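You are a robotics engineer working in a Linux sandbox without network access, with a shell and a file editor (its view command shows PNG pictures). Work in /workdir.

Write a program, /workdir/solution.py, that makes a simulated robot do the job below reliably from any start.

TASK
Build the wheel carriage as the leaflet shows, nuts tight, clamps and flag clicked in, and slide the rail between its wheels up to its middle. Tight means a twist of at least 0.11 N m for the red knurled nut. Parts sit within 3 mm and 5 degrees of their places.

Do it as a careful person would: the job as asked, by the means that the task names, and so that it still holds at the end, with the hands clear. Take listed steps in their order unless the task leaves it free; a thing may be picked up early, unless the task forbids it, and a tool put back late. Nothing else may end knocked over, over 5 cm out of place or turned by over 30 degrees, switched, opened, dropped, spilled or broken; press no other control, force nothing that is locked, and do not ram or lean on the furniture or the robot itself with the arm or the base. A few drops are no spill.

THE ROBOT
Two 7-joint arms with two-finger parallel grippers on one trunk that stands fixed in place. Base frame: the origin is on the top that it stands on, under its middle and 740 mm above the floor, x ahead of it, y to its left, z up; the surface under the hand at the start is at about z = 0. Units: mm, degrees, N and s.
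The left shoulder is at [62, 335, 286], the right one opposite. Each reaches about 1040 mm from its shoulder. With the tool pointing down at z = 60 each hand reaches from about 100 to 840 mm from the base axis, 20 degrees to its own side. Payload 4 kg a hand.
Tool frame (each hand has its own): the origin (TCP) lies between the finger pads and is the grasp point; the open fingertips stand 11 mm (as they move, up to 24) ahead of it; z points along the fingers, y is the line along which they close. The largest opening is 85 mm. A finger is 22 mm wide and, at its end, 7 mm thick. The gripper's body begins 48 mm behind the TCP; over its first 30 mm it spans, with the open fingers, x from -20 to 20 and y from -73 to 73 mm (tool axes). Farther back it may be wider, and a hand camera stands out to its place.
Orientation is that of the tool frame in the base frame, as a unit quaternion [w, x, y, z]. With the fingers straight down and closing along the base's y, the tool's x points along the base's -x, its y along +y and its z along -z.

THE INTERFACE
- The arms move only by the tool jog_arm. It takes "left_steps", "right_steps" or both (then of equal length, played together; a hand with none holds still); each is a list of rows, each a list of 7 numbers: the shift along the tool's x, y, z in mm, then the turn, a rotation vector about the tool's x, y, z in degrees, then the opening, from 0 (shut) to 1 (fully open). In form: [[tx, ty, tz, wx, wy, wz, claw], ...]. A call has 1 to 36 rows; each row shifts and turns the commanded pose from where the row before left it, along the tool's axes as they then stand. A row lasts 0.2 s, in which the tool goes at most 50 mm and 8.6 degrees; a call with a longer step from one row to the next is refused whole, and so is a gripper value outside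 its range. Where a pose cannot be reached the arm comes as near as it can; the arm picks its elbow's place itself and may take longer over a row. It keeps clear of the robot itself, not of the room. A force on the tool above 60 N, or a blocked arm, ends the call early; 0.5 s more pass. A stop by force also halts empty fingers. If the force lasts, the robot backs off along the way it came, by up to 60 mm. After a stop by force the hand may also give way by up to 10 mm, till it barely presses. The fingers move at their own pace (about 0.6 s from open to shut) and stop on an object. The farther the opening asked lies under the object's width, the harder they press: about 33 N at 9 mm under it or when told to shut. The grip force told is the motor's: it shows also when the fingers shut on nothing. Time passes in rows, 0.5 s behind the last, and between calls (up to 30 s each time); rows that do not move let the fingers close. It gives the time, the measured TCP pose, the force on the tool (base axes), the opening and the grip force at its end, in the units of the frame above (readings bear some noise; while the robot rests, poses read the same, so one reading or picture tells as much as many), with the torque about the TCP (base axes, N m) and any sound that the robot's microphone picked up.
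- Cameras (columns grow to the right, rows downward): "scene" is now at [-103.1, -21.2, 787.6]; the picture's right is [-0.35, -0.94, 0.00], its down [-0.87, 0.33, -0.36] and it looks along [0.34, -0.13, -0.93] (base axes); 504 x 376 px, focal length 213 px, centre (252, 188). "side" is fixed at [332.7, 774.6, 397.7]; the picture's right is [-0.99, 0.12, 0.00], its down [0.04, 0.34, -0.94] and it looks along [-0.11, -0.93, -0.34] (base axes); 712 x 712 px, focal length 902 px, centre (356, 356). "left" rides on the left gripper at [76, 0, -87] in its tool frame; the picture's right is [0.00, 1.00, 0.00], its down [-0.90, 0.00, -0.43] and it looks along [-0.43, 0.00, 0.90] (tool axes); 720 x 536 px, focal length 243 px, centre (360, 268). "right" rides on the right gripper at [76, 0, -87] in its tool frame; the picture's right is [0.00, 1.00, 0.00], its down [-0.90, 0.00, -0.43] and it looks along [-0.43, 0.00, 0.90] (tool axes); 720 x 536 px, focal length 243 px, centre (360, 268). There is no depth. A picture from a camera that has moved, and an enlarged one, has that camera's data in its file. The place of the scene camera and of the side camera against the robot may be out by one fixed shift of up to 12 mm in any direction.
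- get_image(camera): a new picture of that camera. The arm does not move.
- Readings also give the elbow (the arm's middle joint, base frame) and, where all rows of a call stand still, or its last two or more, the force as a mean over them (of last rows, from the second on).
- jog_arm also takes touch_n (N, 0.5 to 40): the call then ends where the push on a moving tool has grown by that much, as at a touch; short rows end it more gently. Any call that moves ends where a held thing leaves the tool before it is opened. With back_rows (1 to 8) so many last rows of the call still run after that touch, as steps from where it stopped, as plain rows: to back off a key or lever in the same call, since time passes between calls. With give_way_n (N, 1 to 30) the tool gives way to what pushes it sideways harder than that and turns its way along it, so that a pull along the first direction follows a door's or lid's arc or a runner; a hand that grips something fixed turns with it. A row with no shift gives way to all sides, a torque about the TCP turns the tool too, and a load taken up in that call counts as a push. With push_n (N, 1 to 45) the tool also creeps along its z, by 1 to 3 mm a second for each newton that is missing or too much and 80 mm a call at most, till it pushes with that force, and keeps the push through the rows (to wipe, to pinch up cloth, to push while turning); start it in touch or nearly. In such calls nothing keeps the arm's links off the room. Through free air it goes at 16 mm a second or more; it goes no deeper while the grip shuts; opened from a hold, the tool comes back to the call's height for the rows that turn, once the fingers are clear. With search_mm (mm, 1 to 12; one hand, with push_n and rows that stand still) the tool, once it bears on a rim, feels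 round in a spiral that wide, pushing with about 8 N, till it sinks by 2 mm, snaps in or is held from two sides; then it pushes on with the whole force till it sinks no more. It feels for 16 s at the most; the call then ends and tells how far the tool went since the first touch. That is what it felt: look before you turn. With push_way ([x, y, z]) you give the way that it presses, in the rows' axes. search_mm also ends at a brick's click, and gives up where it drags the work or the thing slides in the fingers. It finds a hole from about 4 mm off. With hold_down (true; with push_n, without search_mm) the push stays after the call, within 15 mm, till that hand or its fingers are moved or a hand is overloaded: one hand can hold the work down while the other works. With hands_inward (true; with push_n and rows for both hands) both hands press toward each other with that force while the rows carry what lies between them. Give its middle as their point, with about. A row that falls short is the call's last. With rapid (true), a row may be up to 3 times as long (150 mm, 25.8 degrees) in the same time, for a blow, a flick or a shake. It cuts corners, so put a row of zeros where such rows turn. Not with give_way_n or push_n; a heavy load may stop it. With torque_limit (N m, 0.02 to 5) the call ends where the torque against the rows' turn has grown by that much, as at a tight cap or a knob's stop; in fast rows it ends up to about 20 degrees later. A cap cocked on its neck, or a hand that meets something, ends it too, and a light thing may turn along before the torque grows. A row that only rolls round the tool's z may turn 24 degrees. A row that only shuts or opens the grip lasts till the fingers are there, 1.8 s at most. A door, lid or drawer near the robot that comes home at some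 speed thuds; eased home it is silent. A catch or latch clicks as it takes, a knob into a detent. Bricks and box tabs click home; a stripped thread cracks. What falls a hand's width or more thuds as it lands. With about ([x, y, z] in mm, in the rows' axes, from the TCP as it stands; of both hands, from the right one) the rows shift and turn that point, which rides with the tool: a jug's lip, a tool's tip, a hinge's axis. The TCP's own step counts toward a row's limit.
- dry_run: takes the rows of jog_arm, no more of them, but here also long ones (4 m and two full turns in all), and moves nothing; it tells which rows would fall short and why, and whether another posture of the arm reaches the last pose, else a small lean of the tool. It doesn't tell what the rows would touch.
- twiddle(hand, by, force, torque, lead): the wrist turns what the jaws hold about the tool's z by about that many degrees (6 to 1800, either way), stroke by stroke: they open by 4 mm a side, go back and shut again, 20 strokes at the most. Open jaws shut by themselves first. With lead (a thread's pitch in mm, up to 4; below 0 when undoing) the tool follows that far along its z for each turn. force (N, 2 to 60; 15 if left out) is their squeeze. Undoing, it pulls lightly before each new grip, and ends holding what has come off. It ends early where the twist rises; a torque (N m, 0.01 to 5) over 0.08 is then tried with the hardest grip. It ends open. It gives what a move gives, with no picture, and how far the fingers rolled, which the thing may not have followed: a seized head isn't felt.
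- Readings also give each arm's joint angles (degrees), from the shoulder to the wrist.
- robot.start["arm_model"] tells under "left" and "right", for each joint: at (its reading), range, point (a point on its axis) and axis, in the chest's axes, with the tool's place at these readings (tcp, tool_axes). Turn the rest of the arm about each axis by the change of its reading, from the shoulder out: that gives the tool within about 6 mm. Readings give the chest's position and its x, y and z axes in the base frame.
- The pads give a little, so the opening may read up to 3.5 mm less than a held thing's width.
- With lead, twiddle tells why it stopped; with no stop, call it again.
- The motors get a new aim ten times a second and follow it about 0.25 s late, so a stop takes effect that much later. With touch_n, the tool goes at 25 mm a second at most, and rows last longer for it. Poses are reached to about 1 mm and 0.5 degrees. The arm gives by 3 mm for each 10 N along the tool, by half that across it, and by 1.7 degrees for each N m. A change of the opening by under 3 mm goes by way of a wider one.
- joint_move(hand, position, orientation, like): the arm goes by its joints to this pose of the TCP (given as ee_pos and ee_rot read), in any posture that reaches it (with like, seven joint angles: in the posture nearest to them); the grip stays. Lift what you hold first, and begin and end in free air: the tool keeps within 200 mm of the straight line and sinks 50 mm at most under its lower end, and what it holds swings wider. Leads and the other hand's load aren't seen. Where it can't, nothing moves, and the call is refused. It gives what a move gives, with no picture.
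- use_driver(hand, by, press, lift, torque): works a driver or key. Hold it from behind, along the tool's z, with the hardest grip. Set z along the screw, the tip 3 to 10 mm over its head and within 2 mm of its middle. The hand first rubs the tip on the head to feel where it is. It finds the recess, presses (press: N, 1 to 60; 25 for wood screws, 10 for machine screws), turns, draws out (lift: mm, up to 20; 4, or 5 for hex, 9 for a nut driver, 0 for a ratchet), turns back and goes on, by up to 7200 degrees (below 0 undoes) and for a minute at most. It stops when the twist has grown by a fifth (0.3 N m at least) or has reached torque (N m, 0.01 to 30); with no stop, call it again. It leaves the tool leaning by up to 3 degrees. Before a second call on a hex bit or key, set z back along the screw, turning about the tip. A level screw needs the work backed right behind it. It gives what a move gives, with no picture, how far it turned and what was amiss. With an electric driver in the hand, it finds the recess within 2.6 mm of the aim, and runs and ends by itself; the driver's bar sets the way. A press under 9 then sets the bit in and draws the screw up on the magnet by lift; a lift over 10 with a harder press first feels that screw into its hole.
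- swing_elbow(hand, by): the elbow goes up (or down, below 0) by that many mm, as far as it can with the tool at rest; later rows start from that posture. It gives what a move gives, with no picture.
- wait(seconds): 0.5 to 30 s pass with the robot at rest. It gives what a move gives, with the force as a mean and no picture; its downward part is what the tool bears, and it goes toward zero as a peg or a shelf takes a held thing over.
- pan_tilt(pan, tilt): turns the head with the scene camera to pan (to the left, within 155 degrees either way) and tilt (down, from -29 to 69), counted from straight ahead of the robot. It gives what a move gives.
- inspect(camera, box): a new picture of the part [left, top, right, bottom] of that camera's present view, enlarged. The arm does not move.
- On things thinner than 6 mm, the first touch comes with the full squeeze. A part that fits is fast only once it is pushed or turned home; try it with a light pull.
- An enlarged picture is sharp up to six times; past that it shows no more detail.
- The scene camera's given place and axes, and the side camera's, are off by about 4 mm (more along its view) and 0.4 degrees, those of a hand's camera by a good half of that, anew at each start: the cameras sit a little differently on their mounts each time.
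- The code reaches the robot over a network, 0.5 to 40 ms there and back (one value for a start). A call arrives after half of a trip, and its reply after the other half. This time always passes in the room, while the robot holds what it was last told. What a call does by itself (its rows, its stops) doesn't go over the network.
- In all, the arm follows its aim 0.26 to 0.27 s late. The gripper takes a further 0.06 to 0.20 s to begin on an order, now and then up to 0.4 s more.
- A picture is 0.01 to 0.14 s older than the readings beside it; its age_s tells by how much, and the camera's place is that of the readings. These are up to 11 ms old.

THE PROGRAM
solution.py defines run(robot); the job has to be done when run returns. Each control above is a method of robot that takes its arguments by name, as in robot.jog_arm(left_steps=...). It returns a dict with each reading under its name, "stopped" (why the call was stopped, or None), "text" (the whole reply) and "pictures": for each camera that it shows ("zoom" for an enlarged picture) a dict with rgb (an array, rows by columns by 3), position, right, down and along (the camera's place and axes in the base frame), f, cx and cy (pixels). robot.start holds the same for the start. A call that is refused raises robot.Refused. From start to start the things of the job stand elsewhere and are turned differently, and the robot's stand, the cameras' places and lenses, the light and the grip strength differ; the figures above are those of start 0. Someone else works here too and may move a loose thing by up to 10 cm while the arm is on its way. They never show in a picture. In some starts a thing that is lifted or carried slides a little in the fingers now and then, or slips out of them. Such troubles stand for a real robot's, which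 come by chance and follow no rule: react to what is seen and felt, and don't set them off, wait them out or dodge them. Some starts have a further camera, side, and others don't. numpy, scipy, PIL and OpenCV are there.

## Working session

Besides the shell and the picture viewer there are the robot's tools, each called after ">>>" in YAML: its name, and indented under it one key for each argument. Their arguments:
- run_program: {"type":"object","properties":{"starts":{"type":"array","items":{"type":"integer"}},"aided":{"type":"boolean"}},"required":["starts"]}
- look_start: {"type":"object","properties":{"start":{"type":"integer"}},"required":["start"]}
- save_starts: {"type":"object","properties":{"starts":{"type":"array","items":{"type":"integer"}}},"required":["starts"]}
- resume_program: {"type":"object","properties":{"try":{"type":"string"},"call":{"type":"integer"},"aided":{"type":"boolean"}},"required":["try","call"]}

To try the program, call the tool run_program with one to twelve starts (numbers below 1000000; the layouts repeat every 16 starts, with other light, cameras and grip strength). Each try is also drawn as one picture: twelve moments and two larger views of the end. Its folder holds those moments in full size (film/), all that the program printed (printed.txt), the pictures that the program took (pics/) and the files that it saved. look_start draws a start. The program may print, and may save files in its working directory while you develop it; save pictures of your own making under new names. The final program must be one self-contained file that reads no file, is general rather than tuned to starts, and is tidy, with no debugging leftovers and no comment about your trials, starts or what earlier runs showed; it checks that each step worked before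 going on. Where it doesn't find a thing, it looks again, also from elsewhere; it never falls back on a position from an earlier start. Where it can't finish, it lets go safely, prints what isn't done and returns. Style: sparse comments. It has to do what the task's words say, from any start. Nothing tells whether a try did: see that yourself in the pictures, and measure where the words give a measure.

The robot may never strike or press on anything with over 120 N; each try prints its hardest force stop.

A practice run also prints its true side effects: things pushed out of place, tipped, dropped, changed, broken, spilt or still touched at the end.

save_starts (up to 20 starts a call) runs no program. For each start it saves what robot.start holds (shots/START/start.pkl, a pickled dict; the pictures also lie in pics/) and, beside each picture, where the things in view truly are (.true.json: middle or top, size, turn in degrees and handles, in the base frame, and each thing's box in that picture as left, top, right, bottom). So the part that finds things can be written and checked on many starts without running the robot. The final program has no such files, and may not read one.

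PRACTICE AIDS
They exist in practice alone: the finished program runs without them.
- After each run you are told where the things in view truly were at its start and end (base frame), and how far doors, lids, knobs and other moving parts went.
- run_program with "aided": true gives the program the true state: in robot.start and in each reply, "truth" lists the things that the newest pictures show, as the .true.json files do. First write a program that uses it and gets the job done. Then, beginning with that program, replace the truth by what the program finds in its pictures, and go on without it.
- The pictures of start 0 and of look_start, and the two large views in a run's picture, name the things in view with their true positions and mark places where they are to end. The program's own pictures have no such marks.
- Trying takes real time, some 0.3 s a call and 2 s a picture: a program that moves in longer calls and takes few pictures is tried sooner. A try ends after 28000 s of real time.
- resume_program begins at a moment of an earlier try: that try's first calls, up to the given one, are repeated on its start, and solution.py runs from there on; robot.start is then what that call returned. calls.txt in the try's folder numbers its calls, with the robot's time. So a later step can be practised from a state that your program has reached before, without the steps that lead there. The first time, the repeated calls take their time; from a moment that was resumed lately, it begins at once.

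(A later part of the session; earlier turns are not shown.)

```bash
cd /workdir && cat dev/p6*
```

```text
# ---------------------------------------------------------------- finding and holding parts

PAD = 11.0
MOST_LEAN = 60.0
Place = collections.namedtuple("Place", "paths solids floor")
Place.__doc__ = """Where a part is to go: its poses on each way there, what stands near, and the lowest level for the fingertips."""


class Slipped(Trouble):
    """The part has left the fingers."""


def pads_on_face(grip, angle, floors):
    """Lays the pads on a part's faces, turned by an angle about the closing line, with their tips above the floors.

    A floor is the row (normal, -level) in the part's frame. Gives the tool's pose in that frame and a price.
    """
    T = downward([0, 0, 0], grip.direction, angle)
    x, y, z = T[:3, :3].T
    middle = grip.along * heading(grip.direction) + (grip.low + grip.high) / 2 * UP
    face = np.array([a * grip.length * heading(grip.direction) + b * (grip.high - grip.low) * UP
                     for a, b in itertools.product(np.linspace(-0.5, 0.5, 9), repeat=2)])
    aside = np.arange(-9, 9.1)
    depth = np.full(len(aside), (face @ z).max() + 2)
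    for *normal, offset in floors:
        height = (middle + aside[:, None] * x) @ normal + offset - PAD * abs(x @ normal) - (grip.width / 2 + 8) * abs(y @ normal)
        depth = np.minimum(depth, height / -(z @ normal))
    covered = (ramp(PAD - abs(face @ x - aside[:, None]), 0, 2) * ramp(depth[:, None] - face @ z, 0, 2)).mean(1)
    k = np.argmax(covered - 0.02 * abs(aside))
    tips = middle + aside[k] * x + depth[k] * z
    return at(T, tips - tip_length(grip.width) * z), grip.price + 2 * (1 - covered[k]) + 40 * max(0.3 - covered[k], 0)


def floor_in(pose, height):
    """A level of the room in a part's frame."""
    return pose[2] - [0, 0, 0, height]


class Handler(Cell):
    """Finds loose parts, picks them up and puts them down."""

    def __init__(self, robot):
        super().__init__(robot)
        self.tray, self.bad_grasps = None, []
        self.span = self.grasped = self.source = None

    def floors(self, kind, point):
        """The levels on which a part near a point may rest."""
        if kind is PLATE:
            return [15, 0]
        if self.tray is None:
            return [5.5, 0] if kind in (CLAMP, FLAG) else [0]
        return [5.5] if self.tray.gap(np.r_[point[:2], 2]) < 0 else [0]

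    def scan(self, point, yaw=None):
        """Notes the parts that lie round a point."""
        if not self.view_from(point, 230, yaw):
            return
        covers = [solid.corners for solid in (*self.trunk, *self.furniture[:1], Solid(self.jig, 84, 62, 64))]
        kinds = [kind for kind in KINDS if self.wanted[kind]]
        found = spot(self.arm.look(point, 340), kinds, covers, self.floors)
        if self.wanted[RAIL] and not any(thing.kind is RAIL for thing in found + self.things):
            found += spot(self.arm.picture(), [RAIL], covers, self.floors)
        for thing in found:
            rivals = [other for other in self.things if other.kind is thing.kind and thing.meets(other)]
            if norm((thing.middle - self.jig[:3, 3])[:2]) < 480 and all(thing.score > other.score for other in rivals):
                self.things = [other for other in self.things if other not in rivals] + [thing]

    def lookouts(self, wider=False):
        """Points round the jig from above which the bench is seen."""
        cells = [(-230, -110), (-230, 110), (0, 110), (230, 110), (230, -110), (0, -110)]
        if wider:
            cells = [(-115, 0), (115, 0), (350, 0), (350, -220), (115, -220), (-115, -220), (-350, -220), (-350, 0), (-300, 200), (300, 200)]
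        points = [moved(self.jig, [u, v, 0]) for u, v in cells]
        return [p for p in points if not wider or p[0] > 50 and min(solid.gap(p) for solid in self.trunk) > 50]

    def survey(self):
        for point in self.lookouts():
            self.scan(point)
        plate = self.find(PLATE)
        if plate.pose[2, 3] > 10:
            frame = level(*plate.pose[:2, 3], 0, bearing(plate.pose[:2, 0]))
            self.tray = Solid(frame @ shift(36), 160, 70, 5.5)
            self.fixtures = [self.tray, Solid(frame, 60, 40, 15),
                             *(Solid(frame @ shift(u, v), 10, 12, 12) for u, v in ((65, -16), (100, -16), (82, 20)))]

    def examine(self, thing):
        """Looks at a part from close by, and from a second side unless it is a ring that stands on the bench."""
        kind, near, views = thing.kind, thing.middle, []
        self.arm.opening = max(self.arm.opening, 36)
        for _ in range(2):
            yaw = bearing(self.arm.aim[:2, 0]) + 90 * np.sign(-self.arm.sign * self.arm.joints[6] or 1) if views else None
            if not self.view_from(near, 130 if kind.large else 90, yaw, 0, [self.arm] if views else None):
                break
            views.append(self.arm.look(near, max(3 * kind.radius, 80)))
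            seen = locate(views, kind, near, self.floors(kind, near))
            if seen is None:
                return False
            thing.pose, thing.score, near = seen.pose, 1 + seen.score, seen.middle
            if kind.large or kind.ring and seen.tilt < 1 and seen.score > 1.15:
                break
        return bool(views)

    def find(self, kind):
        """A loose part of a kind, seen from close by. Where parts are missing, the bench is searched again."""
        lookouts = [(point, None) for point in self.lookouts() + self.lookouts(wider=True)]
        lookouts += [(point, bearing(point) + 90) for point in self.lookouts()]
        failures = []
        for searched in range(len(lookouts) + 1):
            while len(known := self.known(kind)) == self.wanted[kind] or known and searched >= 6:
                thing = min(known, key=lambda thing: norm(thing.middle - self.jig[:3, 3]))
                near = thing.middle
                repeated = sum(norm((near - other)[:2]) < 12 for other in failures)
                if repeated < 2 + searched // 10 and self.examine(thing):
                    return thing
                self.things.remove(thing)
                failures.append(near)
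                if not repeated and len(failures) < 4:
                    self.scan(near * [1, 1, 0])
            if lookouts:
                k = np.argmin([norm(point - self.arm.aim[:3, 3]) for point, _ in lookouts[:max(6 - searched, 1)]])
                self.scan(*lookouts.pop(k))
        raise Trouble(f"no {kind.name} is to be found")

    def holds(self, thing, place):
        """The ways to hold a part where it lies and at a place, as (price, poses that it may count as, hold, grip)."""
        kind, goal, found = thing.kind, place.paths[0][-1], []
        copies = kind.copies(thing.pose)
        for poses, grip in itertools.product([copies] if thing.tilt < 0.1 else [[T] for T in copies], kind.grips):
            pose, own = poses[0], np.array([0, 0, 1, -grip.lowest])
            if abs(pose[2, :3] @ heading(grip.direction + 90)) > 0.3:
                continue
            floors = [floor_in(pose, 1.2), own if thing.tilt < 20 else floor_in(pose, kind.bottom(pose) + 1.2),
                      own if place.floor is None else floor_in(goal, place.floor)]
            for angle in np.arange(-180, 180, 11.25):
                way = downward([0, 0, 0], grip.direction, angle)[:3, 2]
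                leans = np.array([angle_between(T[:3, :3] @ way, -UP) for T in (pose, goal)])
                if leans.max() < MOST_LEAN:
                    hold, price = pads_on_face(grip, angle, floors)
                    found.append((price + leans.mean() / 9 + leans[1] / 20 * (place.floor is None), poses, hold, grip))
        return sorted(found, key=lambda one: one[0])

    def ways(self, paths, hold, opening, solids, change, slack=0.0):
        """The options of taking a hand along one of a part's paths."""
        options, shape = [], hand_shape(round(opening))
        for path in paths:
            poses = [T @ hold for T in path]
            efforts = [(arm, effort) for arm in self.usable() if (effort := self.effort(arm, poses, change)) is not None]
            if efforts and (gap := gaps(solids, [raised(T, slack) for T in poses], shape, 5).min()) > -slack / 2:
                options += [Option(effort + 3 * shortage(gap, 5), arm, poses, part=path[-1]) for arm, effort in efforts]
        return options

    def grasps(self, thing, place):
        """The options of picking a part up so that the same hand can bring it to a place."""
        options, solids = [], self.solids(but=thing)
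        for price, poses, hold, grip in self.holds(thing, place):
            if price > min((option.price + 1.5 for option in options), default=22):
                break
            picks = []
            for room, extra in ((14, 0), (8, 1)):
                paths = [[shift(*-35 * (T @ hold)[:3, 2]) @ raised(T, 12), raised(T, 12), T] for T in poses]
                picks += [way._replace(price=way.price + extra, opening=grip.width + room)
                          for way in self.ways(paths, hold, grip.width + room, solids, 2.5)]
                if min((way.price for way in picks), default=9) < 1:
                    break
            puts = self.ways(place.paths, hold, grip.width + 8, place.solids, 0.2) if picks else []
            for pick in picks:
                if onward := [put.price for put in puts if put.arm is pick.arm]:
                    again = sum(3 * np.exp(-norm(rotvec(inv(T) @ pick.poses[-1])) / 30)
                                for T in self.bad_grasps if norm(T[:3, 3] - pick.poses[-1][:3, 3]) < 20)
                    options.append(pick._replace(price=price + pick.price + min(onward) + again, hold=hold, grip=grip))
        return options

    def bench_place(self, thing, rest, drop=0.0):
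        """Free spots on the bench, within easy reach, where a part can be put down."""
        spots = [self.jig @ shift(u, v) for u in range(-280, 281, 35) for v in range(-175, 176, 35)]
        room = gaps(self.solids(but=thing), spots, np.c_[disc(thing.kind.radius + 8, 3, 16), np.zeros(16)], 20)
        prices = [4 * shortage(gap, FAR) + norm(T[:3, 3] - thing.middle) / 200 + norm(T[:3, 3] - self.jig[:3, 3]) / 200
                  + 8 * shortage(min(norm((T[:3, 3] - arm.shoulder)[:2]) for arm in self.arms), 300) + 50 * (gap < 10)
                  for T, gap in zip(spots, room)]
        chosen = []
        for k in np.argsort(prices):
            if len(chosen) < 3 and all(norm(spots[k][:3, 3] - T[:3, 3]) > 100 for T in chosen):
                chosen.append(spots[k])
        ends = [raised(T, drop) @ turn(z=yaw) @ rest for T in chosen for yaw in range(0, 360, 30)]
        return Place([[raised(T, 25), T] for T in ends], self.solids(but=thing), 1.2)

    def pick(self, thing, options):
        """Closes the fingers on a part and lifts it."""
        kind, best = thing.kind, self.take_best(options)
        if best is None:
            raise Trouble(f"the {kind.name} cannot be reached")
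        arm, (above, near, grasp), grip = best.arm, best.poses, best.grip
        touched = arm.follow(arm.steps(above, near, 5) + arm.steps(near, grasp, 3), 2, touch_n=5)
        if touched and arm.pose[2, 3] > grasp[2, 3] + 2:
            self.bad_grasps += [grasp, grasp @ turn(z=180)]
            raise Trouble(f"the fingers met something above the {kind.name}")
        view = arm.look(thing.middle, max(2.4 * kind.radius, 45))
        share, pose = refit(view, kind, best.part, [np.zeros(3), *disc(2, 0, 4)], [1.5, 1.5, 0, 0, 0, 3 * bool(kind.period)], shift())
        if share + presence(view, kind, pose) / 2 < 0.55 or norm(pose[:3, 3] - best.part[:3, 3]) > 4.5:
            raise Trouble(f"the {kind.name} is not between the fingers")
        part = inv(view.tool) @ pose
        middle, closing = moved(part, kind.middle), part[:3, :3] @ heading(grip.direction + 90)
        square = swing_to(closing, [0, np.sign(closing[1]), 0])
        self.grasped = arm.grip(0)
        if not grip.width - 4 < self.grasped < grip.width + 1.5:
            arm.grip(best.opening)
            raise Trouble(f"the fingers did not close on the {kind.name} as they should")
        self.things = [other for other in self.things if not thing.meets(other)]
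        thing.hold = inv(shift(middle[0], 0, middle[2]) @ square @ shift(*-middle) @ part)
        self.held, self.span, self.source = thing, grip.width, pose
        arm.follow(arm.steps(arm.aim, near, 4) + arm.steps(near, above, 18))
        self.still_held()

    def still_held(self):
        thing = self.held
        if self.arm.width < self.grasped - 4:
            self.held = None
            raise Slipped(f"the {thing.kind.name} slipped out of the fingers")
        thing.pose = self.arm.pose @ inv(thing.hold)

    def check_hold(self, view):
        """Measures how the part sits in the fingers now."""
        thing, kind = self.held, self.held.kind
        pose, axes = view.tool @ inv(thing.hold), turn(z=bearing(view.tool[:2, 1]))
        share, seen = refine([view], kind, pose, [0.3, 1, 0, 0, 0, 0], axes)
        if norm(seen[:3, 3] - pose[:3, 3]) > 1 or share < 0.4:
            fits = [refine([view], kind, raised(pose, -sunk), [0.3, 0.7, 4, 4, 0, 0], axes) for sunk in (0, 3, 6)]
            slid = max(fits, key=lambda fit: fit[0] + presence(view, kind, fit[1]))
            share, seen = slid if slid[0] > max(share + 0.15, 0.55) else (share, seen)
        if share > 0.25:
            thing.hold = inv(seen) @ view.tool

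    def carry(self, place):
        """Takes the held part to the start of one of a place's paths. Gives its pose at the end."""
        self.still_held()
        best = self.take_best(self.ways(place.paths, self.held.hold, self.span + 8, place.solids, 0, 3))
        self.still_held()
        if best is None:
            raise Trouble(f"the {self.held.kind.name} cannot be brought to its place")
        return best.part

    def lower(self, pose, pace, force):
        """Takes the held part towards a pose till it touches. Gives the height that it then has above the pose."""
        self.arm.line(pose @ self.held.hold, pace, 1, touch_n=force)
        self.still_held()
        return self.held.pose[2, 3] - pose[2, 3]

    def let_go(self, rise):
        self.arm.grip(self.span + 8)
        self.held = None
        self.arm.line(raised(self.arm.aim, rise), 15)

    def put_down(self, place):
        thing, pose = self.held, self.carry(place)
        self.check_hold(self.arm.look(thing.middle, max(2.4 * thing.kind.radius, 45)))
        self.lower(raised(pose, -3 * (thing.kind.bottom(pose) < 1)), 2, 3)
        self.let_go(45)
        thing.pose = raised(thing.pose, -thing.kind.bottom(thing.pose))
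        self.things.append(thing)

    def relay(self, thing):
        """Grasps and a place on the bench that set a part upright, or else lay it where that can be done."""
        kind = thing.kind
        rest = kind.rests[int(thing.tilt > 135 and not kind.large)][0]
        places = [self.bench_place(thing, rest, drop) for drop in (0, 7)[:1 + kind.ring]]
        options, place = min(((self.grasps(thing, place), place) for place in places),
                             key=lambda one: min((option.price for option in one[0]), default=np.inf))
        if not options and (holds := self.holds(thing, places[-1])):
            _, (pose, *_), hold, grip = holds[0]
            place = self.bench_place(thing, kind.resting(at(pose, [0, 0, 0])))
            if paths := [path for path in place.paths
                         if any(way.price < 1 for way in self.ways([path], hold, grip.width + 14, place.solids, 0, 1))]:
                place = place._replace(paths=paths)
                options = self.grasps(thing, place)
        return options, place

    def fetch(self, kind, place_for):
        """Picks up a part for a place. One that lies wrongly or out of the way is first put down elsewhere."""
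        for _ in range(6):
            thing = self.find(kind)
            if kind.ring and kind is not NUT and thing.tilt > 150:
                thing.pose = thing.pose @ shift(*kind.middle) @ HEAD @ shift(*-kind.middle)
            if thing.tilt < 30 and (options := self.grasps(thing, place_for(thing))):
                return self.pick(thing, options)
            options, place = self.relay(thing)
            self.pick(thing, options)
            self.put_down(place)
        raise Trouble(f"the {kind.name} cannot be taken the right way up")

    def back_off(self):
        """Draws the hand clear and puts down what it holds."""
        arm = self.arm
        if self.held is None:
            arm.grip(min(max(arm.opening, arm.width + 6), FULL_OPENING))
        arm.line(arm.within_reach(raised(arm.aim, max(125 - arm.aim[2, 3], 0))), 5, 1, touch_n=15)
        if self.held is not None:
            with contextlib.suppress(Trouble):
                self.put_down(self.bench_place(self.held, self.held.kind.rests[0][0]))
        if self.held is not None:
            self.put_down(Place([[raised(self.source, 25), self.source]], [], None))
```

```bash
cd /workdir && cat dev/p1* dev/p2*
```

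```text
"""Builds the wheel carriage shown on the leaflet and slides the rail in.

Poses are 4x4 matrices in the base frame. Lengths are in mm, angles in degrees.
"""
import collections
import contextlib
import functools
import itertools

import cv2
import numpy as np
from scipy.ndimage import gaussian_filter1d, map_coordinates
from scipy.optimize import least_squares
from scipy.spatial.transform import Rotation


class Trouble(Exception):
    """A step went wrong; it may be tried again."""


# ---------------------------------------------------------------- geometry

UP = np.array([0.0, 0.0, 1.0])
inv = np.linalg.inv
norm = np.linalg.norm


def unit(v):
    return np.asarray(v, float) / max(norm(v), 1e-9)


def wrap(angle, period=360.0):
    return (angle + period / 2) % period - period / 2


def bearing(v):
    return np.degrees(np.arctan2(v[1], v[0]))


def heading(angle):
    return np.array([np.cos(np.radians(angle)), np.sin(np.radians(angle)), 0.0])


def angle_between(a, b):
    return np.degrees(np.arccos(np.clip(unit(a) @ unit(b), -1, 1)))


def shift(x=0.0, y=0.0, z=0.0):
    T = np.eye(4)
    T[:3, 3] = x, y, z
    return T


def turn(x=0.0, y=0.0, z=0.0):
    T = np.eye(4)
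    T[:3, :3] = cv2.Rodrigues(np.radians(np.array([x, y, z], float)))[0]
    return T


def rotvec(T):
    return np.degrees(Rotation.from_matrix(T[:3, :3]).as_rotvec())


def level(x, y, z, yaw):
    return shift(x, y, z) @ turn(z=yaw)


def moved(T, points):
    return np.asarray(points, float) @ T[:3, :3].T + T[:3, 3]


def at(T, position):
    T = T.copy()
    T[:3, 3] = position
    return T


def raised(T, by):
    return shift(z=by) @ T


def swing_to(a, b):
    """The least turn that takes direction a to direction b."""
    axis = np.cross(a, b)
    if norm(axis) < 1e-6:
        axis = np.cross(a, [0.6, 0.8, 0.0])
    return turn(*unit(axis) * angle_between(a, b))


def downward(position, yaw, lean=0.0):
    """Tool pointing down, its camera towards yaw; a lean above 0 tips the wrist to the camera's side."""
    return level(*position, yaw) @ turn(y=lean) @ turn(x=180)


def disc(radius, z, corners=32, centre=(0, 0), phase=0.0):
    a = np.radians(phase) + np.arange(corners) * 2 * np.pi / corners
    return np.stack([centre[0] + radius * np.cos(a), centre[1] + radius * np.sin(a), np.full(corners, float(z))], 1)


def oblong(length, width, z, radius=0.0, centre=(0, 0)):
    points = []
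    for k, (sx, sy) in enumerate([(1, 1), (-1, 1), (-1, -1), (1, -1)]):
        middle = np.array([centre[0] + sx * (length / 2 - radius), centre[1] + sy * (width / 2 - radius), z])
        points += [middle + radius * heading(90 * k + a) for a in np.linspace(0, 90, 4 if radius else 1)]
    return np.array(points)


def block(length, width, low, high, radius=0.0, centre=(0, 0)):
    return np.vstack([oblong(length, width, z, radius, centre) for z in (low, high)])


def brick(length, width, low, high, chamfer):
    return np.vstack([block(length, width, low + chamfer, high - chamfer, chamfer), block(length - 2 * chamfer, width - 2 * chamfer, low, high)])


def lathe(*profile, **options):
    return np.vstack([disc(radius, z, **options) for radius, z in profile])


# ---------------------------------------------------------------- pictures

MOUNT = shift(75.7, 0, -87.2) @ turn(y=-25.5) @ turn(z=90)
HAND_PICTURE, HAND_FOCUS = np.array([720, 536]), 243.4


class View:
    """A picture and its camera; error is how the camera really sits on its mount."""

    def __init__(self, picture, error=None):
        self.rgb, self.f = picture["rgb"], picture["f"]
        self.centre = np.array([picture["cx"], picture["cy"]], float)
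        u, _, vt = np.linalg.svd(np.stack([picture[k] for k in ("right", "down", "along")], 1))
        self.told = shift(*picture["position"])
        self.told[:3, :3] = u @ vt
        self.tool = self.told @ inv(MOUNT)
        self.covers, self.maps, self.bench = [], {}, None
        self.correct(np.zeros(6) if error is None else error)

    def correct(self, error):
        self.camera = self.told @ shift(*error[:3]) @ turn(*error[3:])
        self.eye = self.camera[:3, 3]

    def project(self, points):
        p = (np.asarray(points, float) - self.eye) @ self.camera[:3, :3]
        return self.centre + self.f * p[..., :2] / np.maximum(p[..., 2:], 1.0)

    def onto(self, pixels, z):
        """Where the rays through these pixels meet the level z."""
        xy = (np.asarray(pixels, float) - self.centre) / self.f
        ray = np.concatenate([xy, np.ones_like(xy[..., :1])], -1) @ self.camera[:3, :3].T
        return self.eye + ray * (z - self.eye[2]) / np.minimum(ray[..., 2:], -1e-3)

    def pixels_per_mm(self, point):
        return self.f / max((point - self.eye) @ self.camera[:3, 2], 1.0)

    def inside(self, pixels, margin=0):
        size = np.array(self.rgb.shape[1::-1])
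        return np.all((pixels > margin) & (pixels < size - margin), -1)

    def cue(self, name):
        """A map that is high on things of the named look."""
        if name not in self.maps:
            r, g, b = np.moveaxis(self.rgb.astype(np.float32) + 6, 2, 0)
            total = r + g + b
            self.maps[name] = {
                "grey": lambda: np.log(b / r),
                "light": lambda: np.log(total),
                "dark": lambda: -np.log(total),
                "blue": lambda: 2 * (b - r) / total,
                "red": lambda: 2 * (r - g) / total,
                "brass": lambda: np.log(g / b),
            }[name]()
        return self.maps[name]

    def hidden(self, covers=()):
        """The pixels that the fingers or these bodies take up."""
        image = np.zeros(self.rgb.shape[:2], np.uint8)
        for cover in [*self.covers, *covers]:
            if ((cover - self.eye) @ self.camera[:3, 2]).max() > 0:
                paint(image, self.project(cover))
        return cv2.dilate(image, np.ones((5, 5))) > 0

    def likeness(self, kind):
        """From 0 to 1, how much each pixel looks like a kind of part."""
        if "tint" not in self.maps:
            self.maps["tint"] = np.moveaxis(tints(cv2.GaussianBlur(self.rgb, (0, 0), 0.9)) - self.bench, 2, 0)
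        if kind not in self.maps:
            self.maps[kind] = np.float32(kind.looks(*self.maps["tint"]) * ~self.hidden())
        return self.maps[kind]

    def flat(self, frame, half, step):
        """Redness, yellowness and lightness on a grid in a frame's level, and where the picture shows it."""
        u, v = np.meshgrid(*(np.arange(-round(h / step), round(h / step) + 1) * step for h in half))
        pixels = self.project(moved(frame, np.stack([u, v, 0 * u], -1))).astype(np.float32) - 0.5
        rgb = cv2.GaussianBlur(self.rgb, (0, 0), max(0.4 * step * self.pixels_per_mm(frame[:3, 3]), 0.5))
        shown = cv2.remap(np.uint8(~self.hidden()), pixels, None, cv2.INTER_NEAREST) > 0
        return tints(cv2.remap(rgb, pixels, None, cv2.INTER_LINEAR)), shown


def paint(image, pixels):
    """Fills the convex hull of the pixels with ones."""
    return cv2.fillConvexPoly(image, np.int32(16 * np.clip(pixels[hull(pixels)] - 0.5, -2e4, 2e4)), 1, shift=4)


def tints(rgb):
    r, g, b = np.moveaxis(np.log(rgb.astype(np.float32) + 6), -1, 0)
    return np.stack([r - g, g - b, (r + g + b) / 3], -1)


def bench_tint(tint):
    """The tint of the bare bench among these."""
    tint = tint.reshape(-1, 3)
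    wood = (abs(tint[:, 0] - 0.25) < 0.25) & (abs(tint[:, 1] - 0.62) < 0.3) & (tint[:, 2] > 3.8)
    return np.median(tint[wood] if wood.any() else tint, 0)


def sample(image, pixels):
    return map_coordinates(image, [pixels[..., 1] - 0.5, pixels[..., 0] - 0.5], order=1, mode="nearest")


def hull(pixels):
    return cv2.convexHull(pixels.astype(np.float32), returnPoints=False).ravel()


def depth_inside(polygon, pixels):
    """How far pixels lie inside a convex polygon."""
    edge = np.roll(polygon, -1, 0) - polygon
    inward = np.stack([-edge[:, 1], edge[:, 0]], 1) / np.maximum(norm(edge, axis=1), 1e-9)[:, None]
    return np.min(pixels @ inward.T - np.sum(polygon * inward, 1), -1)


def outline(view, T, solids, covers=(), spacing=4.0):
    """Points (in the thing's frame) and picture normals along the visible outline of convex solids."""
    seen = [view.project(moved(T, s)) for s in solids]
    corners = [hull(p) for p in seen]
    polygons = [p[c] for p, c in zip(seen, corners)]
    fronts = [p[hull(p)] for p in (view.project(c) for c in [*covers, *view.covers])]
    points, normals = [], []
    for k, (solid, a) in enumerate(zip(solids, corners)):
        b = np.roll(a, -1)
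        edge = seen[k][b] - seen[k][a]
        length = np.maximum(norm(edge, axis=1), 1e-9)
        along = np.r_[0, np.cumsum(length)]
        s = np.arange(spacing / 2, along[-1], max(spacing, along[-1] / 400))
        i = np.searchsorted(along, s) - 1
        t = ((s - along[i]) / length[i])[:, None]
        pixels = seen[k][a[i]] + t * edge[i]
        keep = view.inside(pixels, 3)
        for polygon in polygons[:k] + polygons[k + 1:]:
            keep &= depth_inside(polygon, pixels) < -0.5
        for polygon in fronts:
            keep &= depth_inside(polygon, pixels) < -4
        depth = np.maximum((moved(T, solid) - view.eye) @ view.camera[:3, 2:3], 1.0)
        t = t * depth[a[i]] / (t * depth[a[i]] + (1 - t) * depth[b[i]])
        points.append((solid[a[i]] * (1 - t) + solid[b[i]] * t)[keep])
        normals.append((edge[i, ::-1] * [1, -1] / length[i, None])[keep])
    return np.vstack(points), np.vstack(normals)


def find_edges(view, cue, pixels, normals, reach):
    """The strongest fall of the cue near each pixel, along its normal. Without a cue any change counts."""
    s = np.arange(-reach - 2, reach + 2.01, 0.5)
    across = normals[:, ::-1] * [1, -1]
    where = pixels[:, None, None] + s[:, None, None] * normals[:, None, None] + np.arange(-2, 3)[:, None] * across[:, None, None]

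    def fall(name):
        return -2 * gaussian_filter1d(sample(view.cue(name), where).mean(2), 1.8, axis=1, order=1)

    slope = fall(cue) if cue else np.hypot(fall("light"), fall("grey"))
    k = np.argmax((slope * np.exp(-0.5 * (s / reach) ** 2))[:, 4:-4], 1) + 4
    before, peak, after = (slope[np.arange(len(k)), k + d] for d in (-1, 0, 1))
    offset = np.clip(0.5 * (before - after) / np.minimum(before - 2 * peak + after, -1e-9), -1, 1)
    return pixels + normals * (s[k] + offset / 2)[:, None], peak


def fit_edges(views, shape, pose_of, x, reaches, prior=None, covers=(), adjust=None):
    """Refines x so that the shape, a list of (solids, cue) at pose_of(x), lies on the pictures' edges.

    Gives x and the share of the outline that lies on an edge. Reaches are in mm.
    """
    x = np.array(x, float)
    share = 0.0
    for reach in reaches:
        if adjust:
            adjust(x)
        T, matches, total = pose_of(x), [], 0
        for view in views:
            scale = view.pixels_per_mm(T[:3, 3])
            for solids, cue in shape:
                points, normals = outline(view, T, solids, covers)
                total += len(points)
                if len(points):
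                    found, strength = find_edges(view, cue, view.project(moved(T, points)), normals, max(reach * scale, 2.0))
                    keep = strength > 0.012
                    matches.append((view, points[keep], normals[keep], found[keep], scale))
        if sum(len(m[1]) for m in matches) < 12:
            return x, 0.0

        def misses(v):
            if adjust:
                adjust(v)
            pose = pose_of(v)
            return np.concatenate([np.sum((view.project(moved(pose, p)) - found) * n, 1) / scale
                                   for view, p, n, found, scale in matches])

        for _ in range(3):
            weight = 1 / np.sqrt(1 + (misses(x) / max(0.1, reach / 4)) ** 2)
            x = least_squares(lambda v: np.r_[misses(v) * weight, prior(v) if prior else []], x, max_nfev=4).x
        share = np.sum(abs(misses(x)) < 0.3) / total
    return x, share


# ---------------------------------------------------------------- arms

UPPER_ARM, FOREARM, WRIST = 420.8, 314.4, 309.5
FULL_OPENING = 85.0


def tip_length(opening):
    """How far the fingertips stand ahead of the TCP."""
    return np.interp(opening, [0, 18, 24, 40, 58, 68, 85], [24.3, 24.3, 23.9, 22.6, 19.5, 17.1, 11.0])


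def hand_boxes(opening):
    """One half of the hand: x, y and z ranges in the tool frame, and the berth that each box is given."""
    w, t = opening / 2, tip_length(opening)
    return [((-11, 11), (w, w + 7), (t - 38, t), 0),
            ((-8, 8), (w + 7, w + 13), (t - 38, t - 6), 0),
            ((-14, 14), (w, w + 24), (t - 49, t - 38), 2),
            ((-19, 19), (max(w - 10, 0), min(w + 36, 70)), (-48, t - 49), 2),
            ((-20, 20), (0, min(w + 46, 72)), (-90, -48), 3),
            ((-36, 36), (0, 36), (-140, -90), 4),
            ((-53, -28), (0, 18), (-120, -80), 4),
            ((38, 102), (0, 16), (-125, -83), 4),
            ((0, 92), (0, 42), (-205, -155), 6),
            ((-40, 40), (0, 40), (-350, -140), 10)]


@functools.lru_cache(None)
def hand_shape(opening):
    """Points on the hand's surface in the tool frame, with their berths as a fourth column."""
    points = []
    for *ranges, berth in hand_boxes(opening):
        grid = np.array(list(itertools.product(*(np.linspace(a, b, int((b - a) / (5 + 4 * berth)) + 2) for a, b in ranges))))
        outer = np.isclose(grid[:, :, None], ranges).any((1, 2)) & (grid[:, 1] > 0)
        points.append(np.c_[grid[outer], np.full(outer.sum(), berth)])
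    half = np.vstack(points)
    return np.vstack([half, half * [1, -1, 1, 1]])


def swing_and_yaw(T):
    swing = swing_to(-UP, T[:3, 2])
    return rotvec(swing), bearing(swing[:3, :3].T @ T[:3, 0])


class Arm:
    def __init__(self, robot, side):
        self.robot, self.side = robot, side
        self.sign = 1 if side == "left" else -1
        self.model = {key: np.array(value) for key, value in robot.start["arm_model"][side].items()}
        self.chest = shift(*robot.start["chest position"])
        self.shoulder = moved(self.chest, [*self.model["point"][0, :2], self.model["point"][1, 2]])
        self.camera_error = np.zeros(6)
        self.bench = self.carriage = None
        self.parked = self.snapped = False
        self.opening = FULL_OPENING
        self.note(robot.start)
        self.lose_aim()

    def note(self, reply):
        self.reply = reply
        self.snapped |= "snap" in reply["text"]
        w, x, y, z = reply[self.side + "_ee_rot"]
        self.pose = shift(*reply[self.side + "_ee_pos"]) @ turn(*np.degrees(Rotation.from_quat([x, y, z, w]).as_rotvec()))
        self.force = np.array(reply[self.side + "_ft_force"])
        self.torque = np.array(reply[self.side + "_torque"])
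        self.width = reply[self.side + "_grip_width"]
        self.joints = np.array(reply[self.side + "_joint angles"])
        return reply

    def lose_aim(self):
        """The commanded pose is known only from the readings; doubt is its variance in x, y, z and turn."""
        self.aim, self.doubt = self.pose, np.full(4, 4.0)

    def reach(self, T):
        return T[:3, 3] - WRIST * T[:3, 2] - self.shoulder

    def posture(self, T):
        """Joint angles with the elbow up, and how far (mm or degrees) they keep from their limits."""
        reach = self.reach(T)
        distance, azimuth = norm(reach), bearing(reach)
        elbow = np.arccos(np.clip((distance ** 2 - UPPER_ARM ** 2 - FOREARM ** 2) / (2 * UPPER_ARM * FOREARM), -1, 1))
        lift = np.degrees(np.arctan2(norm(reach[:2]), reach[2]) - np.arctan2(FOREARM * np.sin(elbow), UPPER_ARM + FOREARM * np.cos(elbow)))
        W = (turn(z=azimuth) @ turn(y=lift + np.degrees(elbow))).T @ T @ turn(z=180)
        j5, j6, j7 = bearing(W[:2, 2]), angle_between(W[:3, 2], UP), bearing([-W[2, 0], W[2, 1]])
        if abs(j5) > 120:
            j5, j6, j7 = wrap(j5 + 180), -j6, wrap(j7 + 180)
        joints = np.array([-self.sign * azimuth, lift, 0.0, np.degrees(elbow), self.sign * j5, j6, self.sign * j7])
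        return joints, min(distance - 246, 725 - distance, norm(reach[:2]) - 125, 135 - abs(azimuth), 113 - abs(j6), 165 - abs(j7))

    def chain(self, joints):
        """A point on each joint's axis, the axes, and the tool's pose."""
        T, points, axes = self.chest, [], []
        for point, axis, angle in zip(self.model["point"], self.model["axis"], joints - self.model["at"]):
            points.append(moved(T, point))
            axes.append(T[:3, :3] @ axis)
            step = turn(*axis * angle)
            T = T @ at(step, point - step[:3, :3] @ point)
        tool = shift(*self.model["tcp"])
        tool[:3, :3] = self.model["tool_axes"].T
        return np.array(points), np.array(axes), T @ tool

    def track(self, joints, goal):
        """The joint angles after a row to goal; the arm gets there with the least motion of its joints."""
        for _ in range(2):
            points, axes, T = self.chain(joints)
            jacobian = np.vstack([np.cross(axes, T[:3, 3] - points).T / 1000, axes.T])
            miss = np.r_[np.degrees(goal[:3, 3] - T[:3, 3]) / 1000, rotvec(goal @ inv(T))]
            joints = joints + jacobian.T @ np.linalg.solve(jacobian @ jacobian.T + 1e-5 * np.eye(6), miss)
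        return joints

    def leeway(self, joints):
        low, high = self.model["range"].T
        return np.minimum(joints - low, high - joints).min()

    def links(self, joints):
        """The upper arm and the forearm as points with berths."""
        points = self.chain(joints)[0]
        line = np.vstack([np.linspace(points[1], points[3], 5)[1:], np.linspace(points[3], points[5], 4)[1:]])
        return np.c_[line, np.full(len(line), 55)]

    def swing_elbow(self):
        self.note(self.robot.swing_elbow(hand=self.side, by=200))

    def within_reach(self, T):
        """The pose, shifted on its level till the wrist is neither too near the shoulder nor too far."""
        reach = self.reach(T)
        near, far = (np.sqrt(max(d ** 2 - reach[2] ** 2, 0)) for d in (250, 722))
        radius = norm(reach[:2])
        return shift(*heading(bearing(reach)) * (np.clip(radius, max(near, 150), max(far, 150)) - radius)) @ T

    def rows(self, poses):
        rows, last = [], self.aim
        for T in poses:
            step = inv(last) @ T
            rows.append([float(v) for v in (*step[:3, 3], *rotvec(step), np.clip(self.opening / FULL_OPENING, 0, 1))])
            last = T
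        return {self.side + "_steps": rows}

    def can_follow(self, poses):
        some = poses[::-(len(poses) // 36 + 1)][::-1]
        return "would fall short" not in self.robot.dry_run(**self.rows(some))["text"]

    def follow(self, poses, still=0, **options):
        """Plays one row a pose, then some still rows. Gives the reason of a stop, or None."""
        poses = list(poses) or [self.aim]
        poses += [poses[-1]] * still
        for k in range(0, len(poses), 36):
            part, start = poses[k:k + 36], self.aim
            self.note(self.robot.jog_arm(**self.rows(part), **options))
            stopped = self.reply["stopped"] or ("out of reach" if "out of reach" in self.reply["text"] else None)
            self.aim = part[-1]
            if stopped and "row's line" in stopped:
                way = unit(part[-1][:3, 3] - start[:3, 3])
                self.aim = at(self.aim, start[:3, 3] + way * (way @ (self.pose[:3, 3] - start[:3, 3])))
                self.doubt[:3] += way ** 2
            elif stopped or set(options) - {"touch_n"}:
                self.lose_aim()
            if stopped:
                return stopped
        return None

    def steps(self, start, goal, pace=40.0, turning=7.5):
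        rotation = rotvec(inv(start) @ goal)
        way = goal[:3, 3] - start[:3, 3]
        n = int(np.ceil(max(norm(way) / pace, norm(rotation) / turning, 1)))
        return [at(start @ turn(*rotation * k / n), start[:3, 3] + way * k / n) for k in range(1, n + 1)]

    def line(self, goal, pace=30.0, still=0, **options):
        return self.follow(self.steps(self.aim, goal, pace), still, **options)

    def settle(self, noise=0.3):
        """In free air: lets the reading, which has this variance, correct what is believed of the commanded pose."""
        off = np.r_[self.pose[:3, 3] - self.aim[:3, 3], 0]
        twist = rotvec(inv(self.aim) @ self.pose)
        off[3] = 2 * norm(twist)
        self.doubt += 0.03 + 0.5 * (off ** 2 > 12 * noise)
        gain = self.doubt / (self.doubt + noise)
        self.doubt *= 1 - gain
        self.aim = at(self.aim @ turn(*twist * gain[3]), self.aim[:3, 3] + (off * gain)[:3])

    def grip(self, opening, still=1):
        self.opening = opening
        self.follow([self.aim], still)
        return self.width

    def load(self):
        """The weight that the tool bears."""
        self.note(self.robot.wait(seconds=1))
        return -self.force[2]

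    def unwind(self):
        """Rolls the hand back from near the end of its last joint."""
        _, axes, T = self.chain(self.joints)
        roll = (np.clip(self.joints[6], -120, 120) - self.joints[6]) * np.sign(axes[6] @ T[:3, 2])
        self.line(self.aim @ turn(z=roll), still=2)
        self.settle()

    def jump(self, T):
        """Goes by the joints to a pose, with the elbow up."""
        x, y, z, w = Rotation.from_matrix(T[:3, :3]).as_quat()
        try:
            self.note(self.robot.joint_move(hand=self.side, position=T[:3, 3].tolist(), orientation=[w, x, y, z],
                                            like=self.posture(T)[0].tolist()))
        except self.robot.Refused:
            return False
        self.lose_aim()
        if not self.reply["stopped"]:
            self.aim, self.doubt = T, np.full(4, 0.2)
        return not self.reply["stopped"]

    def sweep(self, start, goal, pace=36.0):
        """Poses from start to goal that keep the wrist within reach and the last joint off its stop."""
        (swing_a, yaw_a), (swing_b, yaw_b) = swing_and_yaw(start), swing_and_yaw(goal)
        azimuth_a, azimuth_b = bearing(self.reach(start)), bearing(self.reach(goal))
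        turning = wrap(yaw_b - azimuth_b) - wrap(yaw_a - azimuth_a) + wrap(azimuth_b - azimuth_a)
        way = goal[:3, 3] - start[:3, 3]
        n = int(np.ceil(max(norm(way) / pace, (abs(turning) + norm(swing_b - swing_a)) / 7.5, 1)))
        poses = [start]
        for t in np.arange(1, n + 1) / n:
            T = turn(*(swing_a + (swing_b - swing_a) * t)) @ downward([0, 0, 0], yaw_a + turning * t)
            T = at(T, start[:3, 3] + way * t)
            poses += self.steps(poses[-1], self.within_reach(T) if t < 1 else T, 48, 8.4)
        return poses[1:]

    def picture(self, box=None):
        if box is None:
            view = View(self.robot.get_image(camera=self.side)["pictures"][self.side], self.camera_error)
        else:
            view = View(self.robot.inspect(camera=self.side, box=[int(v) for v in box])["pictures"]["zoom"], self.camera_error)
        for *ranges, _ in hand_boxes(max(self.width, 0))[:5]:
            view.covers += [moved(view.tool, np.array(list(itertools.product(*ranges))) * [1, s, 1]) for s in (1, -1)]
        view.bench = self.bench
        return view

    def look(self, point, span):
        """A picture that is enlarged round a point till it is about span mm high."""
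        p = moved(inv(self.pose @ MOUNT @ shift(*self.camera_error[:3])), point)
        scale = HAND_FOCUS / p[2]
        size = HAND_PICTURE / np.clip(HAND_PICTURE[1] / (span * scale), 1.2, 6)
        corner = np.clip(HAND_PICTURE / 2 + p[:2] * scale - size / 2, 0, HAND_PICTURE - size)
        return self.picture([*corner, *(corner + size)])
```

```bash
cd /workdir && cat dev/p4*
```

```text
# ---------------------------------------------------------------- the parts

Grip = collections.namedtuple("Grip", "direction width length low high lowest price along", defaults=[0.0, 0.0])


def ramp(x, low, high):
    return np.clip((x - low) / (high - low), 0, 1)


class Kind:
    """A kind of part, in a frame at the middle of its underside.

    solids: convex bodies; cue: what shows their outline; marks: outlines on its faces, as (normal, outlines, cue).
    looks: from a pixel's tint against the bench's to its likeness. period: after what turn it is the same; 0 if round.
    grips: pairs of faces that the pads may take, with the lowest place of the fingertips.
    tumbles: the other ways in which it can lie.
    """

    def __init__(self, name, count, solids, cue, looks, period, grips, marks=(), tumbles=()):
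        self.name, self.count, self.solids, self.cue, self.looks, self.period = name, count, solids, cue, looks, period
        self.grips, self.marks = grips, list(marks)
        corners = np.vstack(solids)
        self.size = np.ptp(corners, axis=0)
        self.middle = self.size[2] / 2 * UP
        self.radius = norm(corners[:, :2], axis=1).max()
        self.ring, self.large = period <= 60, self.radius > 30
        self.skin = np.unique(np.round(np.vstack([corners * [t, 1, 1] for t in (1, 0.7, 0.35, 0)]) / 2), axis=0) * 2
        self.rests = [(self.resting(shift()), period)] + [(self.resting(T), 360) for T in tumbles]

    def bottom(self, pose):
        return moved(pose, np.vstack(self.solids))[:, 2].min()

    def resting(self, T):
        T = T @ shift(*-self.middle)
        return raised(T, -self.bottom(T))

    def copies(self, pose):
        """The poses that look the same."""
        return [pose @ turn(z=angle) for angle in range(0, 360, self.period or 15)]


def pale(r, y, light):
    return ramp(-y, 0.08, 0.2) * (abs(r) < 0.35)


def ivory(r, y, light):
    """Lighter or warmer than the grey tray."""
    return ramp(y + 0.25 * np.maximum(light + 0.15, 0), -0.35, -0.3) * ramp(-y, 0.09, 0.15) * ramp(light, -0.9, -0.5) * (abs(r) < 0.3)


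def blue(r, y, light):
    return ramp(-r, 0.3, 0.45) * ramp(-y, 0.5, 0.6)


def on_both_ends(radius, height, cue):
    return [(UP, [disc(radius, height)], cue), (-UP, [disc(radius, 0)], cue)]


SIDE, END, HEAD = turn(y=90), turn(x=90), turn(x=180)
FLAG_SLOT, CLAMP_SLOTS = (0, 18.56), [(29, -14), (-29, -14)]
SLOTS = [oblong(7.9, 4.2, 6, centre=FLAG_SLOT), *(oblong(5.1, 11.1, 6, centre=c) for c in CLAMP_SLOTS)]
GROOVE = np.array([[-1.6, 10, 11], [1.6, 10, 11], [1.6, 10, 19], [-1.6, 10, 19]])

SPACER = Kind("round spacer", 5, [lathe((5.5, 0), (5.8, 0.3), (5.8, 9.7), (5.5, 10))], "grey", pale, 0,
              [Grip(0, 11.7, 4, 0, 10, 1.2)], on_both_ends(3.2, 10, "dark"), [SIDE])
HEX = Kind("hex spacer", 1, [lathe((6.9, 0), (6.9, 9.7), (6.5, 10), corners=6, phase=30)], "brass",
           lambda r, y, light: ramp(y - r, 0.1, 0.2) * (r < 0.3), 60,
           [Grip(90, 12, 7, 0, 10, 1.2), Grip(0, 13.6, 3, 0, 10, 1.2, 8)], on_both_ends(3.2, 10, "dark"), [SIDE])
WHEEL = Kind("guide wheel", 3, [lathe((9.7, 0), (12, 2.3), (12, 7.7), (9.7, 10))], "dark",
             lambda r, y, light: np.maximum(ramp(-light, 0.5, 0.8) * (abs(r) < 0.35), pale(r, y, light)), 0,
             [Grip(0, 24, 4, 2, 8, 1.2)], on_both_ends(8, 10, "light"), [SIDE])
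NUT = Kind("red knurled nut", 3, [lathe((8.65, 4.5), (8.65, 12)), lathe((5, 0), (5, 4.5))], "red",
           lambda r, y, light: ramp(r, 0.3, 0.5) * (y < -0.1), 0,
           [Grip(0, 18, 4, 4, 12, 2.5)], on_both_ends(3.1, 12, "dark"), [SIDE, HEAD])
CLAMP = Kind("belt clamp", 2, [brick(13, 20, 6, 19.8, 0.6), brick(4.2, 10, 0, 7, 0.4)], "red",
             lambda r, y, light: ramp(r, 0.25, 0.4) * (y > -0.05), 180,
             [Grip(a, width, length, 6, 20, lowest) for a, width, length in ((0, 20, 13), (90, 13, 20)) for lowest in (9, 13.5)],
             [(UP, [oblong(3.6, 18, 20)], "dark"), *((heading(a), [moved(turn(z=a - 90), GROOVE)], "dark") for a in (90, -90))],
             [SIDE, END, HEAD])
FLAG = Kind("sensor flag", 1, [brick(14, 12, 6, 16.8, 0.7), brick(11.9, 2, 16, 29.8, 0.5), brick(6.7, 3.5, 0, 7, 0.4)], None, ivory, 180,
            [Grip(0, 12, 14, 6, 17, 8.5), Grip(90, 14, 12, 6, 17, 8.5)], tumbles=[SIDE, END])
PLATE = Kind("top plate", 1, [block(80, 58, 0, 6, 1)], "blue", blue, 360, [Grip(a, 58, 18, 0, 6, -5) for a in (0, 180)],
             [(UP, [*(disc(3.14, 6, centre=b) for b in BOLTS), *SLOTS], "dark")])
RAIL = Kind("slotted rail", 1, [np.vstack([block(200, 18, 0, 20), block(200, 19.6, 1, 19)])], "blue", blue, 180, [Grip(0, 20, 18, 0, 20, 2, along=-62)])
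KINDS = [RAIL, PLATE, WHEEL, NUT, CLAMP, HEX, SPACER, FLAG]


class Thing:
    """A loose part. While it is held, hold is the tool's pose in its frame."""

    def __init__(self, kind, pose, score=0.0):
        self.kind, self.pose, self.score, self.hold = kind, pose, score, None

    @property
    def middle(self):
        return moved(self.pose, self.kind.middle)

    @property
    def tilt(self):
        return angle_between(self.pose[:3, 2], UP)

    def meets(self, other):
        return norm((self.middle - other.middle)[:2]) < (40 if self.kind is other.kind and self.kind.large else 11)

    @property
    def bodies(self):
        return [moved(self.pose, solid) for solid in self.kind.solids]

    @property
    def solid(self):
        size = self.kind.size
        return Solid(self.pose, *size, radius=min(size[:2]) / 2 * self.kind.ring, berth=0.5)


def match(view, kind, near, floors, reach):
    """Scores the ways in which a part could rest within reach of a point. Gives unlike (score, pose), the best first."""
    extent = norm(kind.size)
    per_mm = min(45 / extent + 0.5, view.pixels_per_mm(near))
    shrink = per_mm / view.pixels_per_mm(near)
    half, slack, rim = int(0.8 * extent * per_mm) + 6, int(reach * per_mm) + 1, 2 * int(1.5 * per_mm + 0.5) + 1
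    corner = view.project(near) * shrink - half - slack
    window = cv2.warpAffine(cv2.GaussianBlur(view.likeness(kind), (0, 0), 0.4 / shrink),
                            np.c_[shrink * np.eye(2), (shrink - 1) / 2 - corner], (2 * (half + slack),) * 2)
    if kind.ring:
        window = cv2.morphologyEx(window, cv2.MORPH_CLOSE, cv2.getStructuringElement(cv2.MORPH_ELLIPSE, (int(4 * per_mm) * 2 + 1,) * 2))
    found = []
    for floor, (number, (rest, period)) in itertools.product(floors, enumerate(kind.rests)):
        height = floor + moved(rest, kind.middle)[2]
        start = view.onto(view.project(near), height)
        for yaw in np.arange(0, period or 1, min(12, 400 / extent)):
            T = level(*start[:2], floor, yaw) @ rest
            inner = np.zeros((2 * half,) * 2, np.float32)
            for solid in kind.solids:
                paint(inner, view.project(moved(T, solid)) * shrink - corner - slack)
            ring = cv2.dilate(inner, np.ones((rim, rim))) - inner
            _, score, _, cell = cv2.minMaxLoc(cv2.matchTemplate(window, inner / inner.sum() - 0.7 * ring / ring.sum(), cv2.TM_CCORR))
            there = view.onto(view.project(start) + (np.array(cell) - slack) / shrink, height)
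            found.append((score + 0.08 * (number == 0), shift(*there - start) @ T, number, yaw, period or 1))
    best = []
    for one in sorted(found, key=lambda one: -one[0]):
        alike = [other for other in best if other[2] == one[2]]
        if len(alike) < 2 and all(abs(wrap(one[3] - other[3], one[4])) > 40 for other in alike):
            best.append(one)
    return [one[:2] for one in best if one[0] > best[0][0] - 0.2]


def spot(view, kinds, covers, floors):
    """The parts that a picture shows whole. floors(kind, point) gives the levels on which one may rest."""
    hidden, found = view.hidden(covers), []
    hidden[[0, -1]] = hidden[:, [0, -1]] = True
    for kind in kinds:
        mask = np.uint8(view.likeness(kind) > 0.5)
        mask = cv2.morphologyEx(mask, cv2.MORPH_OPEN, np.ones((3, 3) if kind is not FLAG else (5, 5)))
        mask = cv2.morphologyEx(mask, cv2.MORPH_CLOSE, np.ones((7, 7)))
        for contour in cv2.findContours(mask, cv2.RETR_EXTERNAL, cv2.CHAIN_APPROX_NONE)[0]:
            rim = contour[:, 0]
            near = np.r_[cv2.minAreaRect(np.float32(view.onto(rim + 0.5, kind.middle[2])[:, :2]))[0], kind.middle[2]]
            area = cv2.contourArea(contour) / view.pixels_per_mm(near) ** 2 / np.prod(np.sort(kind.size)[1:])
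            if 0.2 < area < 3 and hidden[rim[:, 1], rim[:, 0]].mean() < 0.03 and norm(near - view.eye) < 600:
                ways = match(view, kind, near, floors(kind, near), 6)
                score, pose = max(ways, key=lambda way: way[0] + 0.2 * (kind.ring and way[1][2, 2] > 0.9))
                if score > (0.7 if kind.large else 0.55):
                    found.append(Thing(kind, pose, score))
    return found


def refine(views, kind, pose, doubt, axes=None, reaches=(2.5, 1.2, 0.5), covers=()):
    """Fits a part's pose to the pictures. doubt: how far it may be out along and about the given axes."""
    frame = at(shift() if axes is None else axes, moved(pose, kind.middle))
    free, rest = np.flatnonzero(doubt), inv(frame) @ pose

    def pose_of(x):
        step = np.zeros(6)
        step[free] = x
        return frame @ shift(*step[:3]) @ turn(*step[3:]) @ rest

    shape = [(kind.solids, kind.cue)] + facing(views, kind, pose)
    x, share = fit_edges(views, shape, pose_of, np.zeros(len(free)), reaches, lambda x: 0.4 * x / np.array(doubt)[free], covers)
    return share, pose_of(x)


def refit(view, kind, pose, offsets, doubt, axes):
    """The best of the fits that begin at these offsets along the given axes."""
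    fits = [refine([view], kind, shift(*axes[:3, :3] @ offset) @ pose, doubt, axes) for offset in offsets]
    return max(fits, key=lambda fit: fit[0] - 0.01 * norm(fit[1][:3, 3] - pose[:3, 3]))


def facing(views, kind, pose):
    """The marks that all the cameras see."""
    return [(outlines, cue) for normal, outlines, cue in kind.marks
            if all(angle_between(view.eye - pose[:3, 3], pose[:3, :3] @ normal) < 55 for view in views)]


def in_and_round(view, image, pose, solids):
    """The means of a map of the picture inside some bodies and just outside them."""
    inner, shown = np.zeros(image.shape, np.uint8), ~view.hidden()
    for solid in solids:
        paint(inner, view.project(moved(pose, solid)))
    rim = 2 * int(1.5 * view.pixels_per_mm(pose[:3, 3]) + 0.5) + 1
    outer = cv2.dilate(inner, np.ones((rim, rim))) > inner
    return [image[part & shown].sum() / max((part & shown).sum(), 30) for part in (inner > 0, outer)]


def presence(view, kind, pose):
    """From 0 to 1, how well the picture shows the part at this pose."""
    inside, outside = in_and_round(view, view.likeness(kind), pose, kind.solids)
    return inside - 0.7 * outside


def marked(view, kind, pose):
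    """How clearly the part's marks stand out."""
    return max((np.clip(np.subtract(*in_and_round(view, view.cue(cue), pose, outlines)), 0, 0.3)
                for outlines, cue in facing([view], kind, pose)), default=0.0)


def locate(views, kind, near, floors, reach=12):
    """A part near a point, or None. With several views it may lie askew and at any height."""
    def fit(start, tilting):
        spins = kind.period or abs(start[2, 2]) < 0.5
        doubt = [3, 3, 4 * several, 3 * tilting, 3 * tilting, 10 * bool(spins)]
        share, pose = refine(views, kind, start, doubt, reaches=(3 + kind.radius / 30, 2, 1, 0.5))
        score = np.mean([presence(view, kind, pose) + marked(view, kind, pose) for view in views])
        sunk = np.clip(min(floors) - 1.5 - kind.bottom(pose), 0, 3)
        return Thing(kind, pose, score + 0.5 * share + 0.05 * pose[2, 2] - 0.05 * sunk)

    several = len(views) > 1
    fits = [(fit(start, several), start) for view in views for score, start in match(view, kind, near, floors, reach) if score > 0.4]
    thing, start = max(fits, key=lambda one: one[0].score, default=(None, None))
    if thing is None or thing.score < (0.95 if kind.ring else 0.7):
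        return None
    if several and angle_between(thing.pose[2, :3], start[2, :3]) < 5:
        return fit(shift(*thing.middle) @ swing_to(thing.pose[:3, :3] @ start[2, :3], UP) @ shift(*-thing.middle) @ thing.pose, False)
    return thing
```

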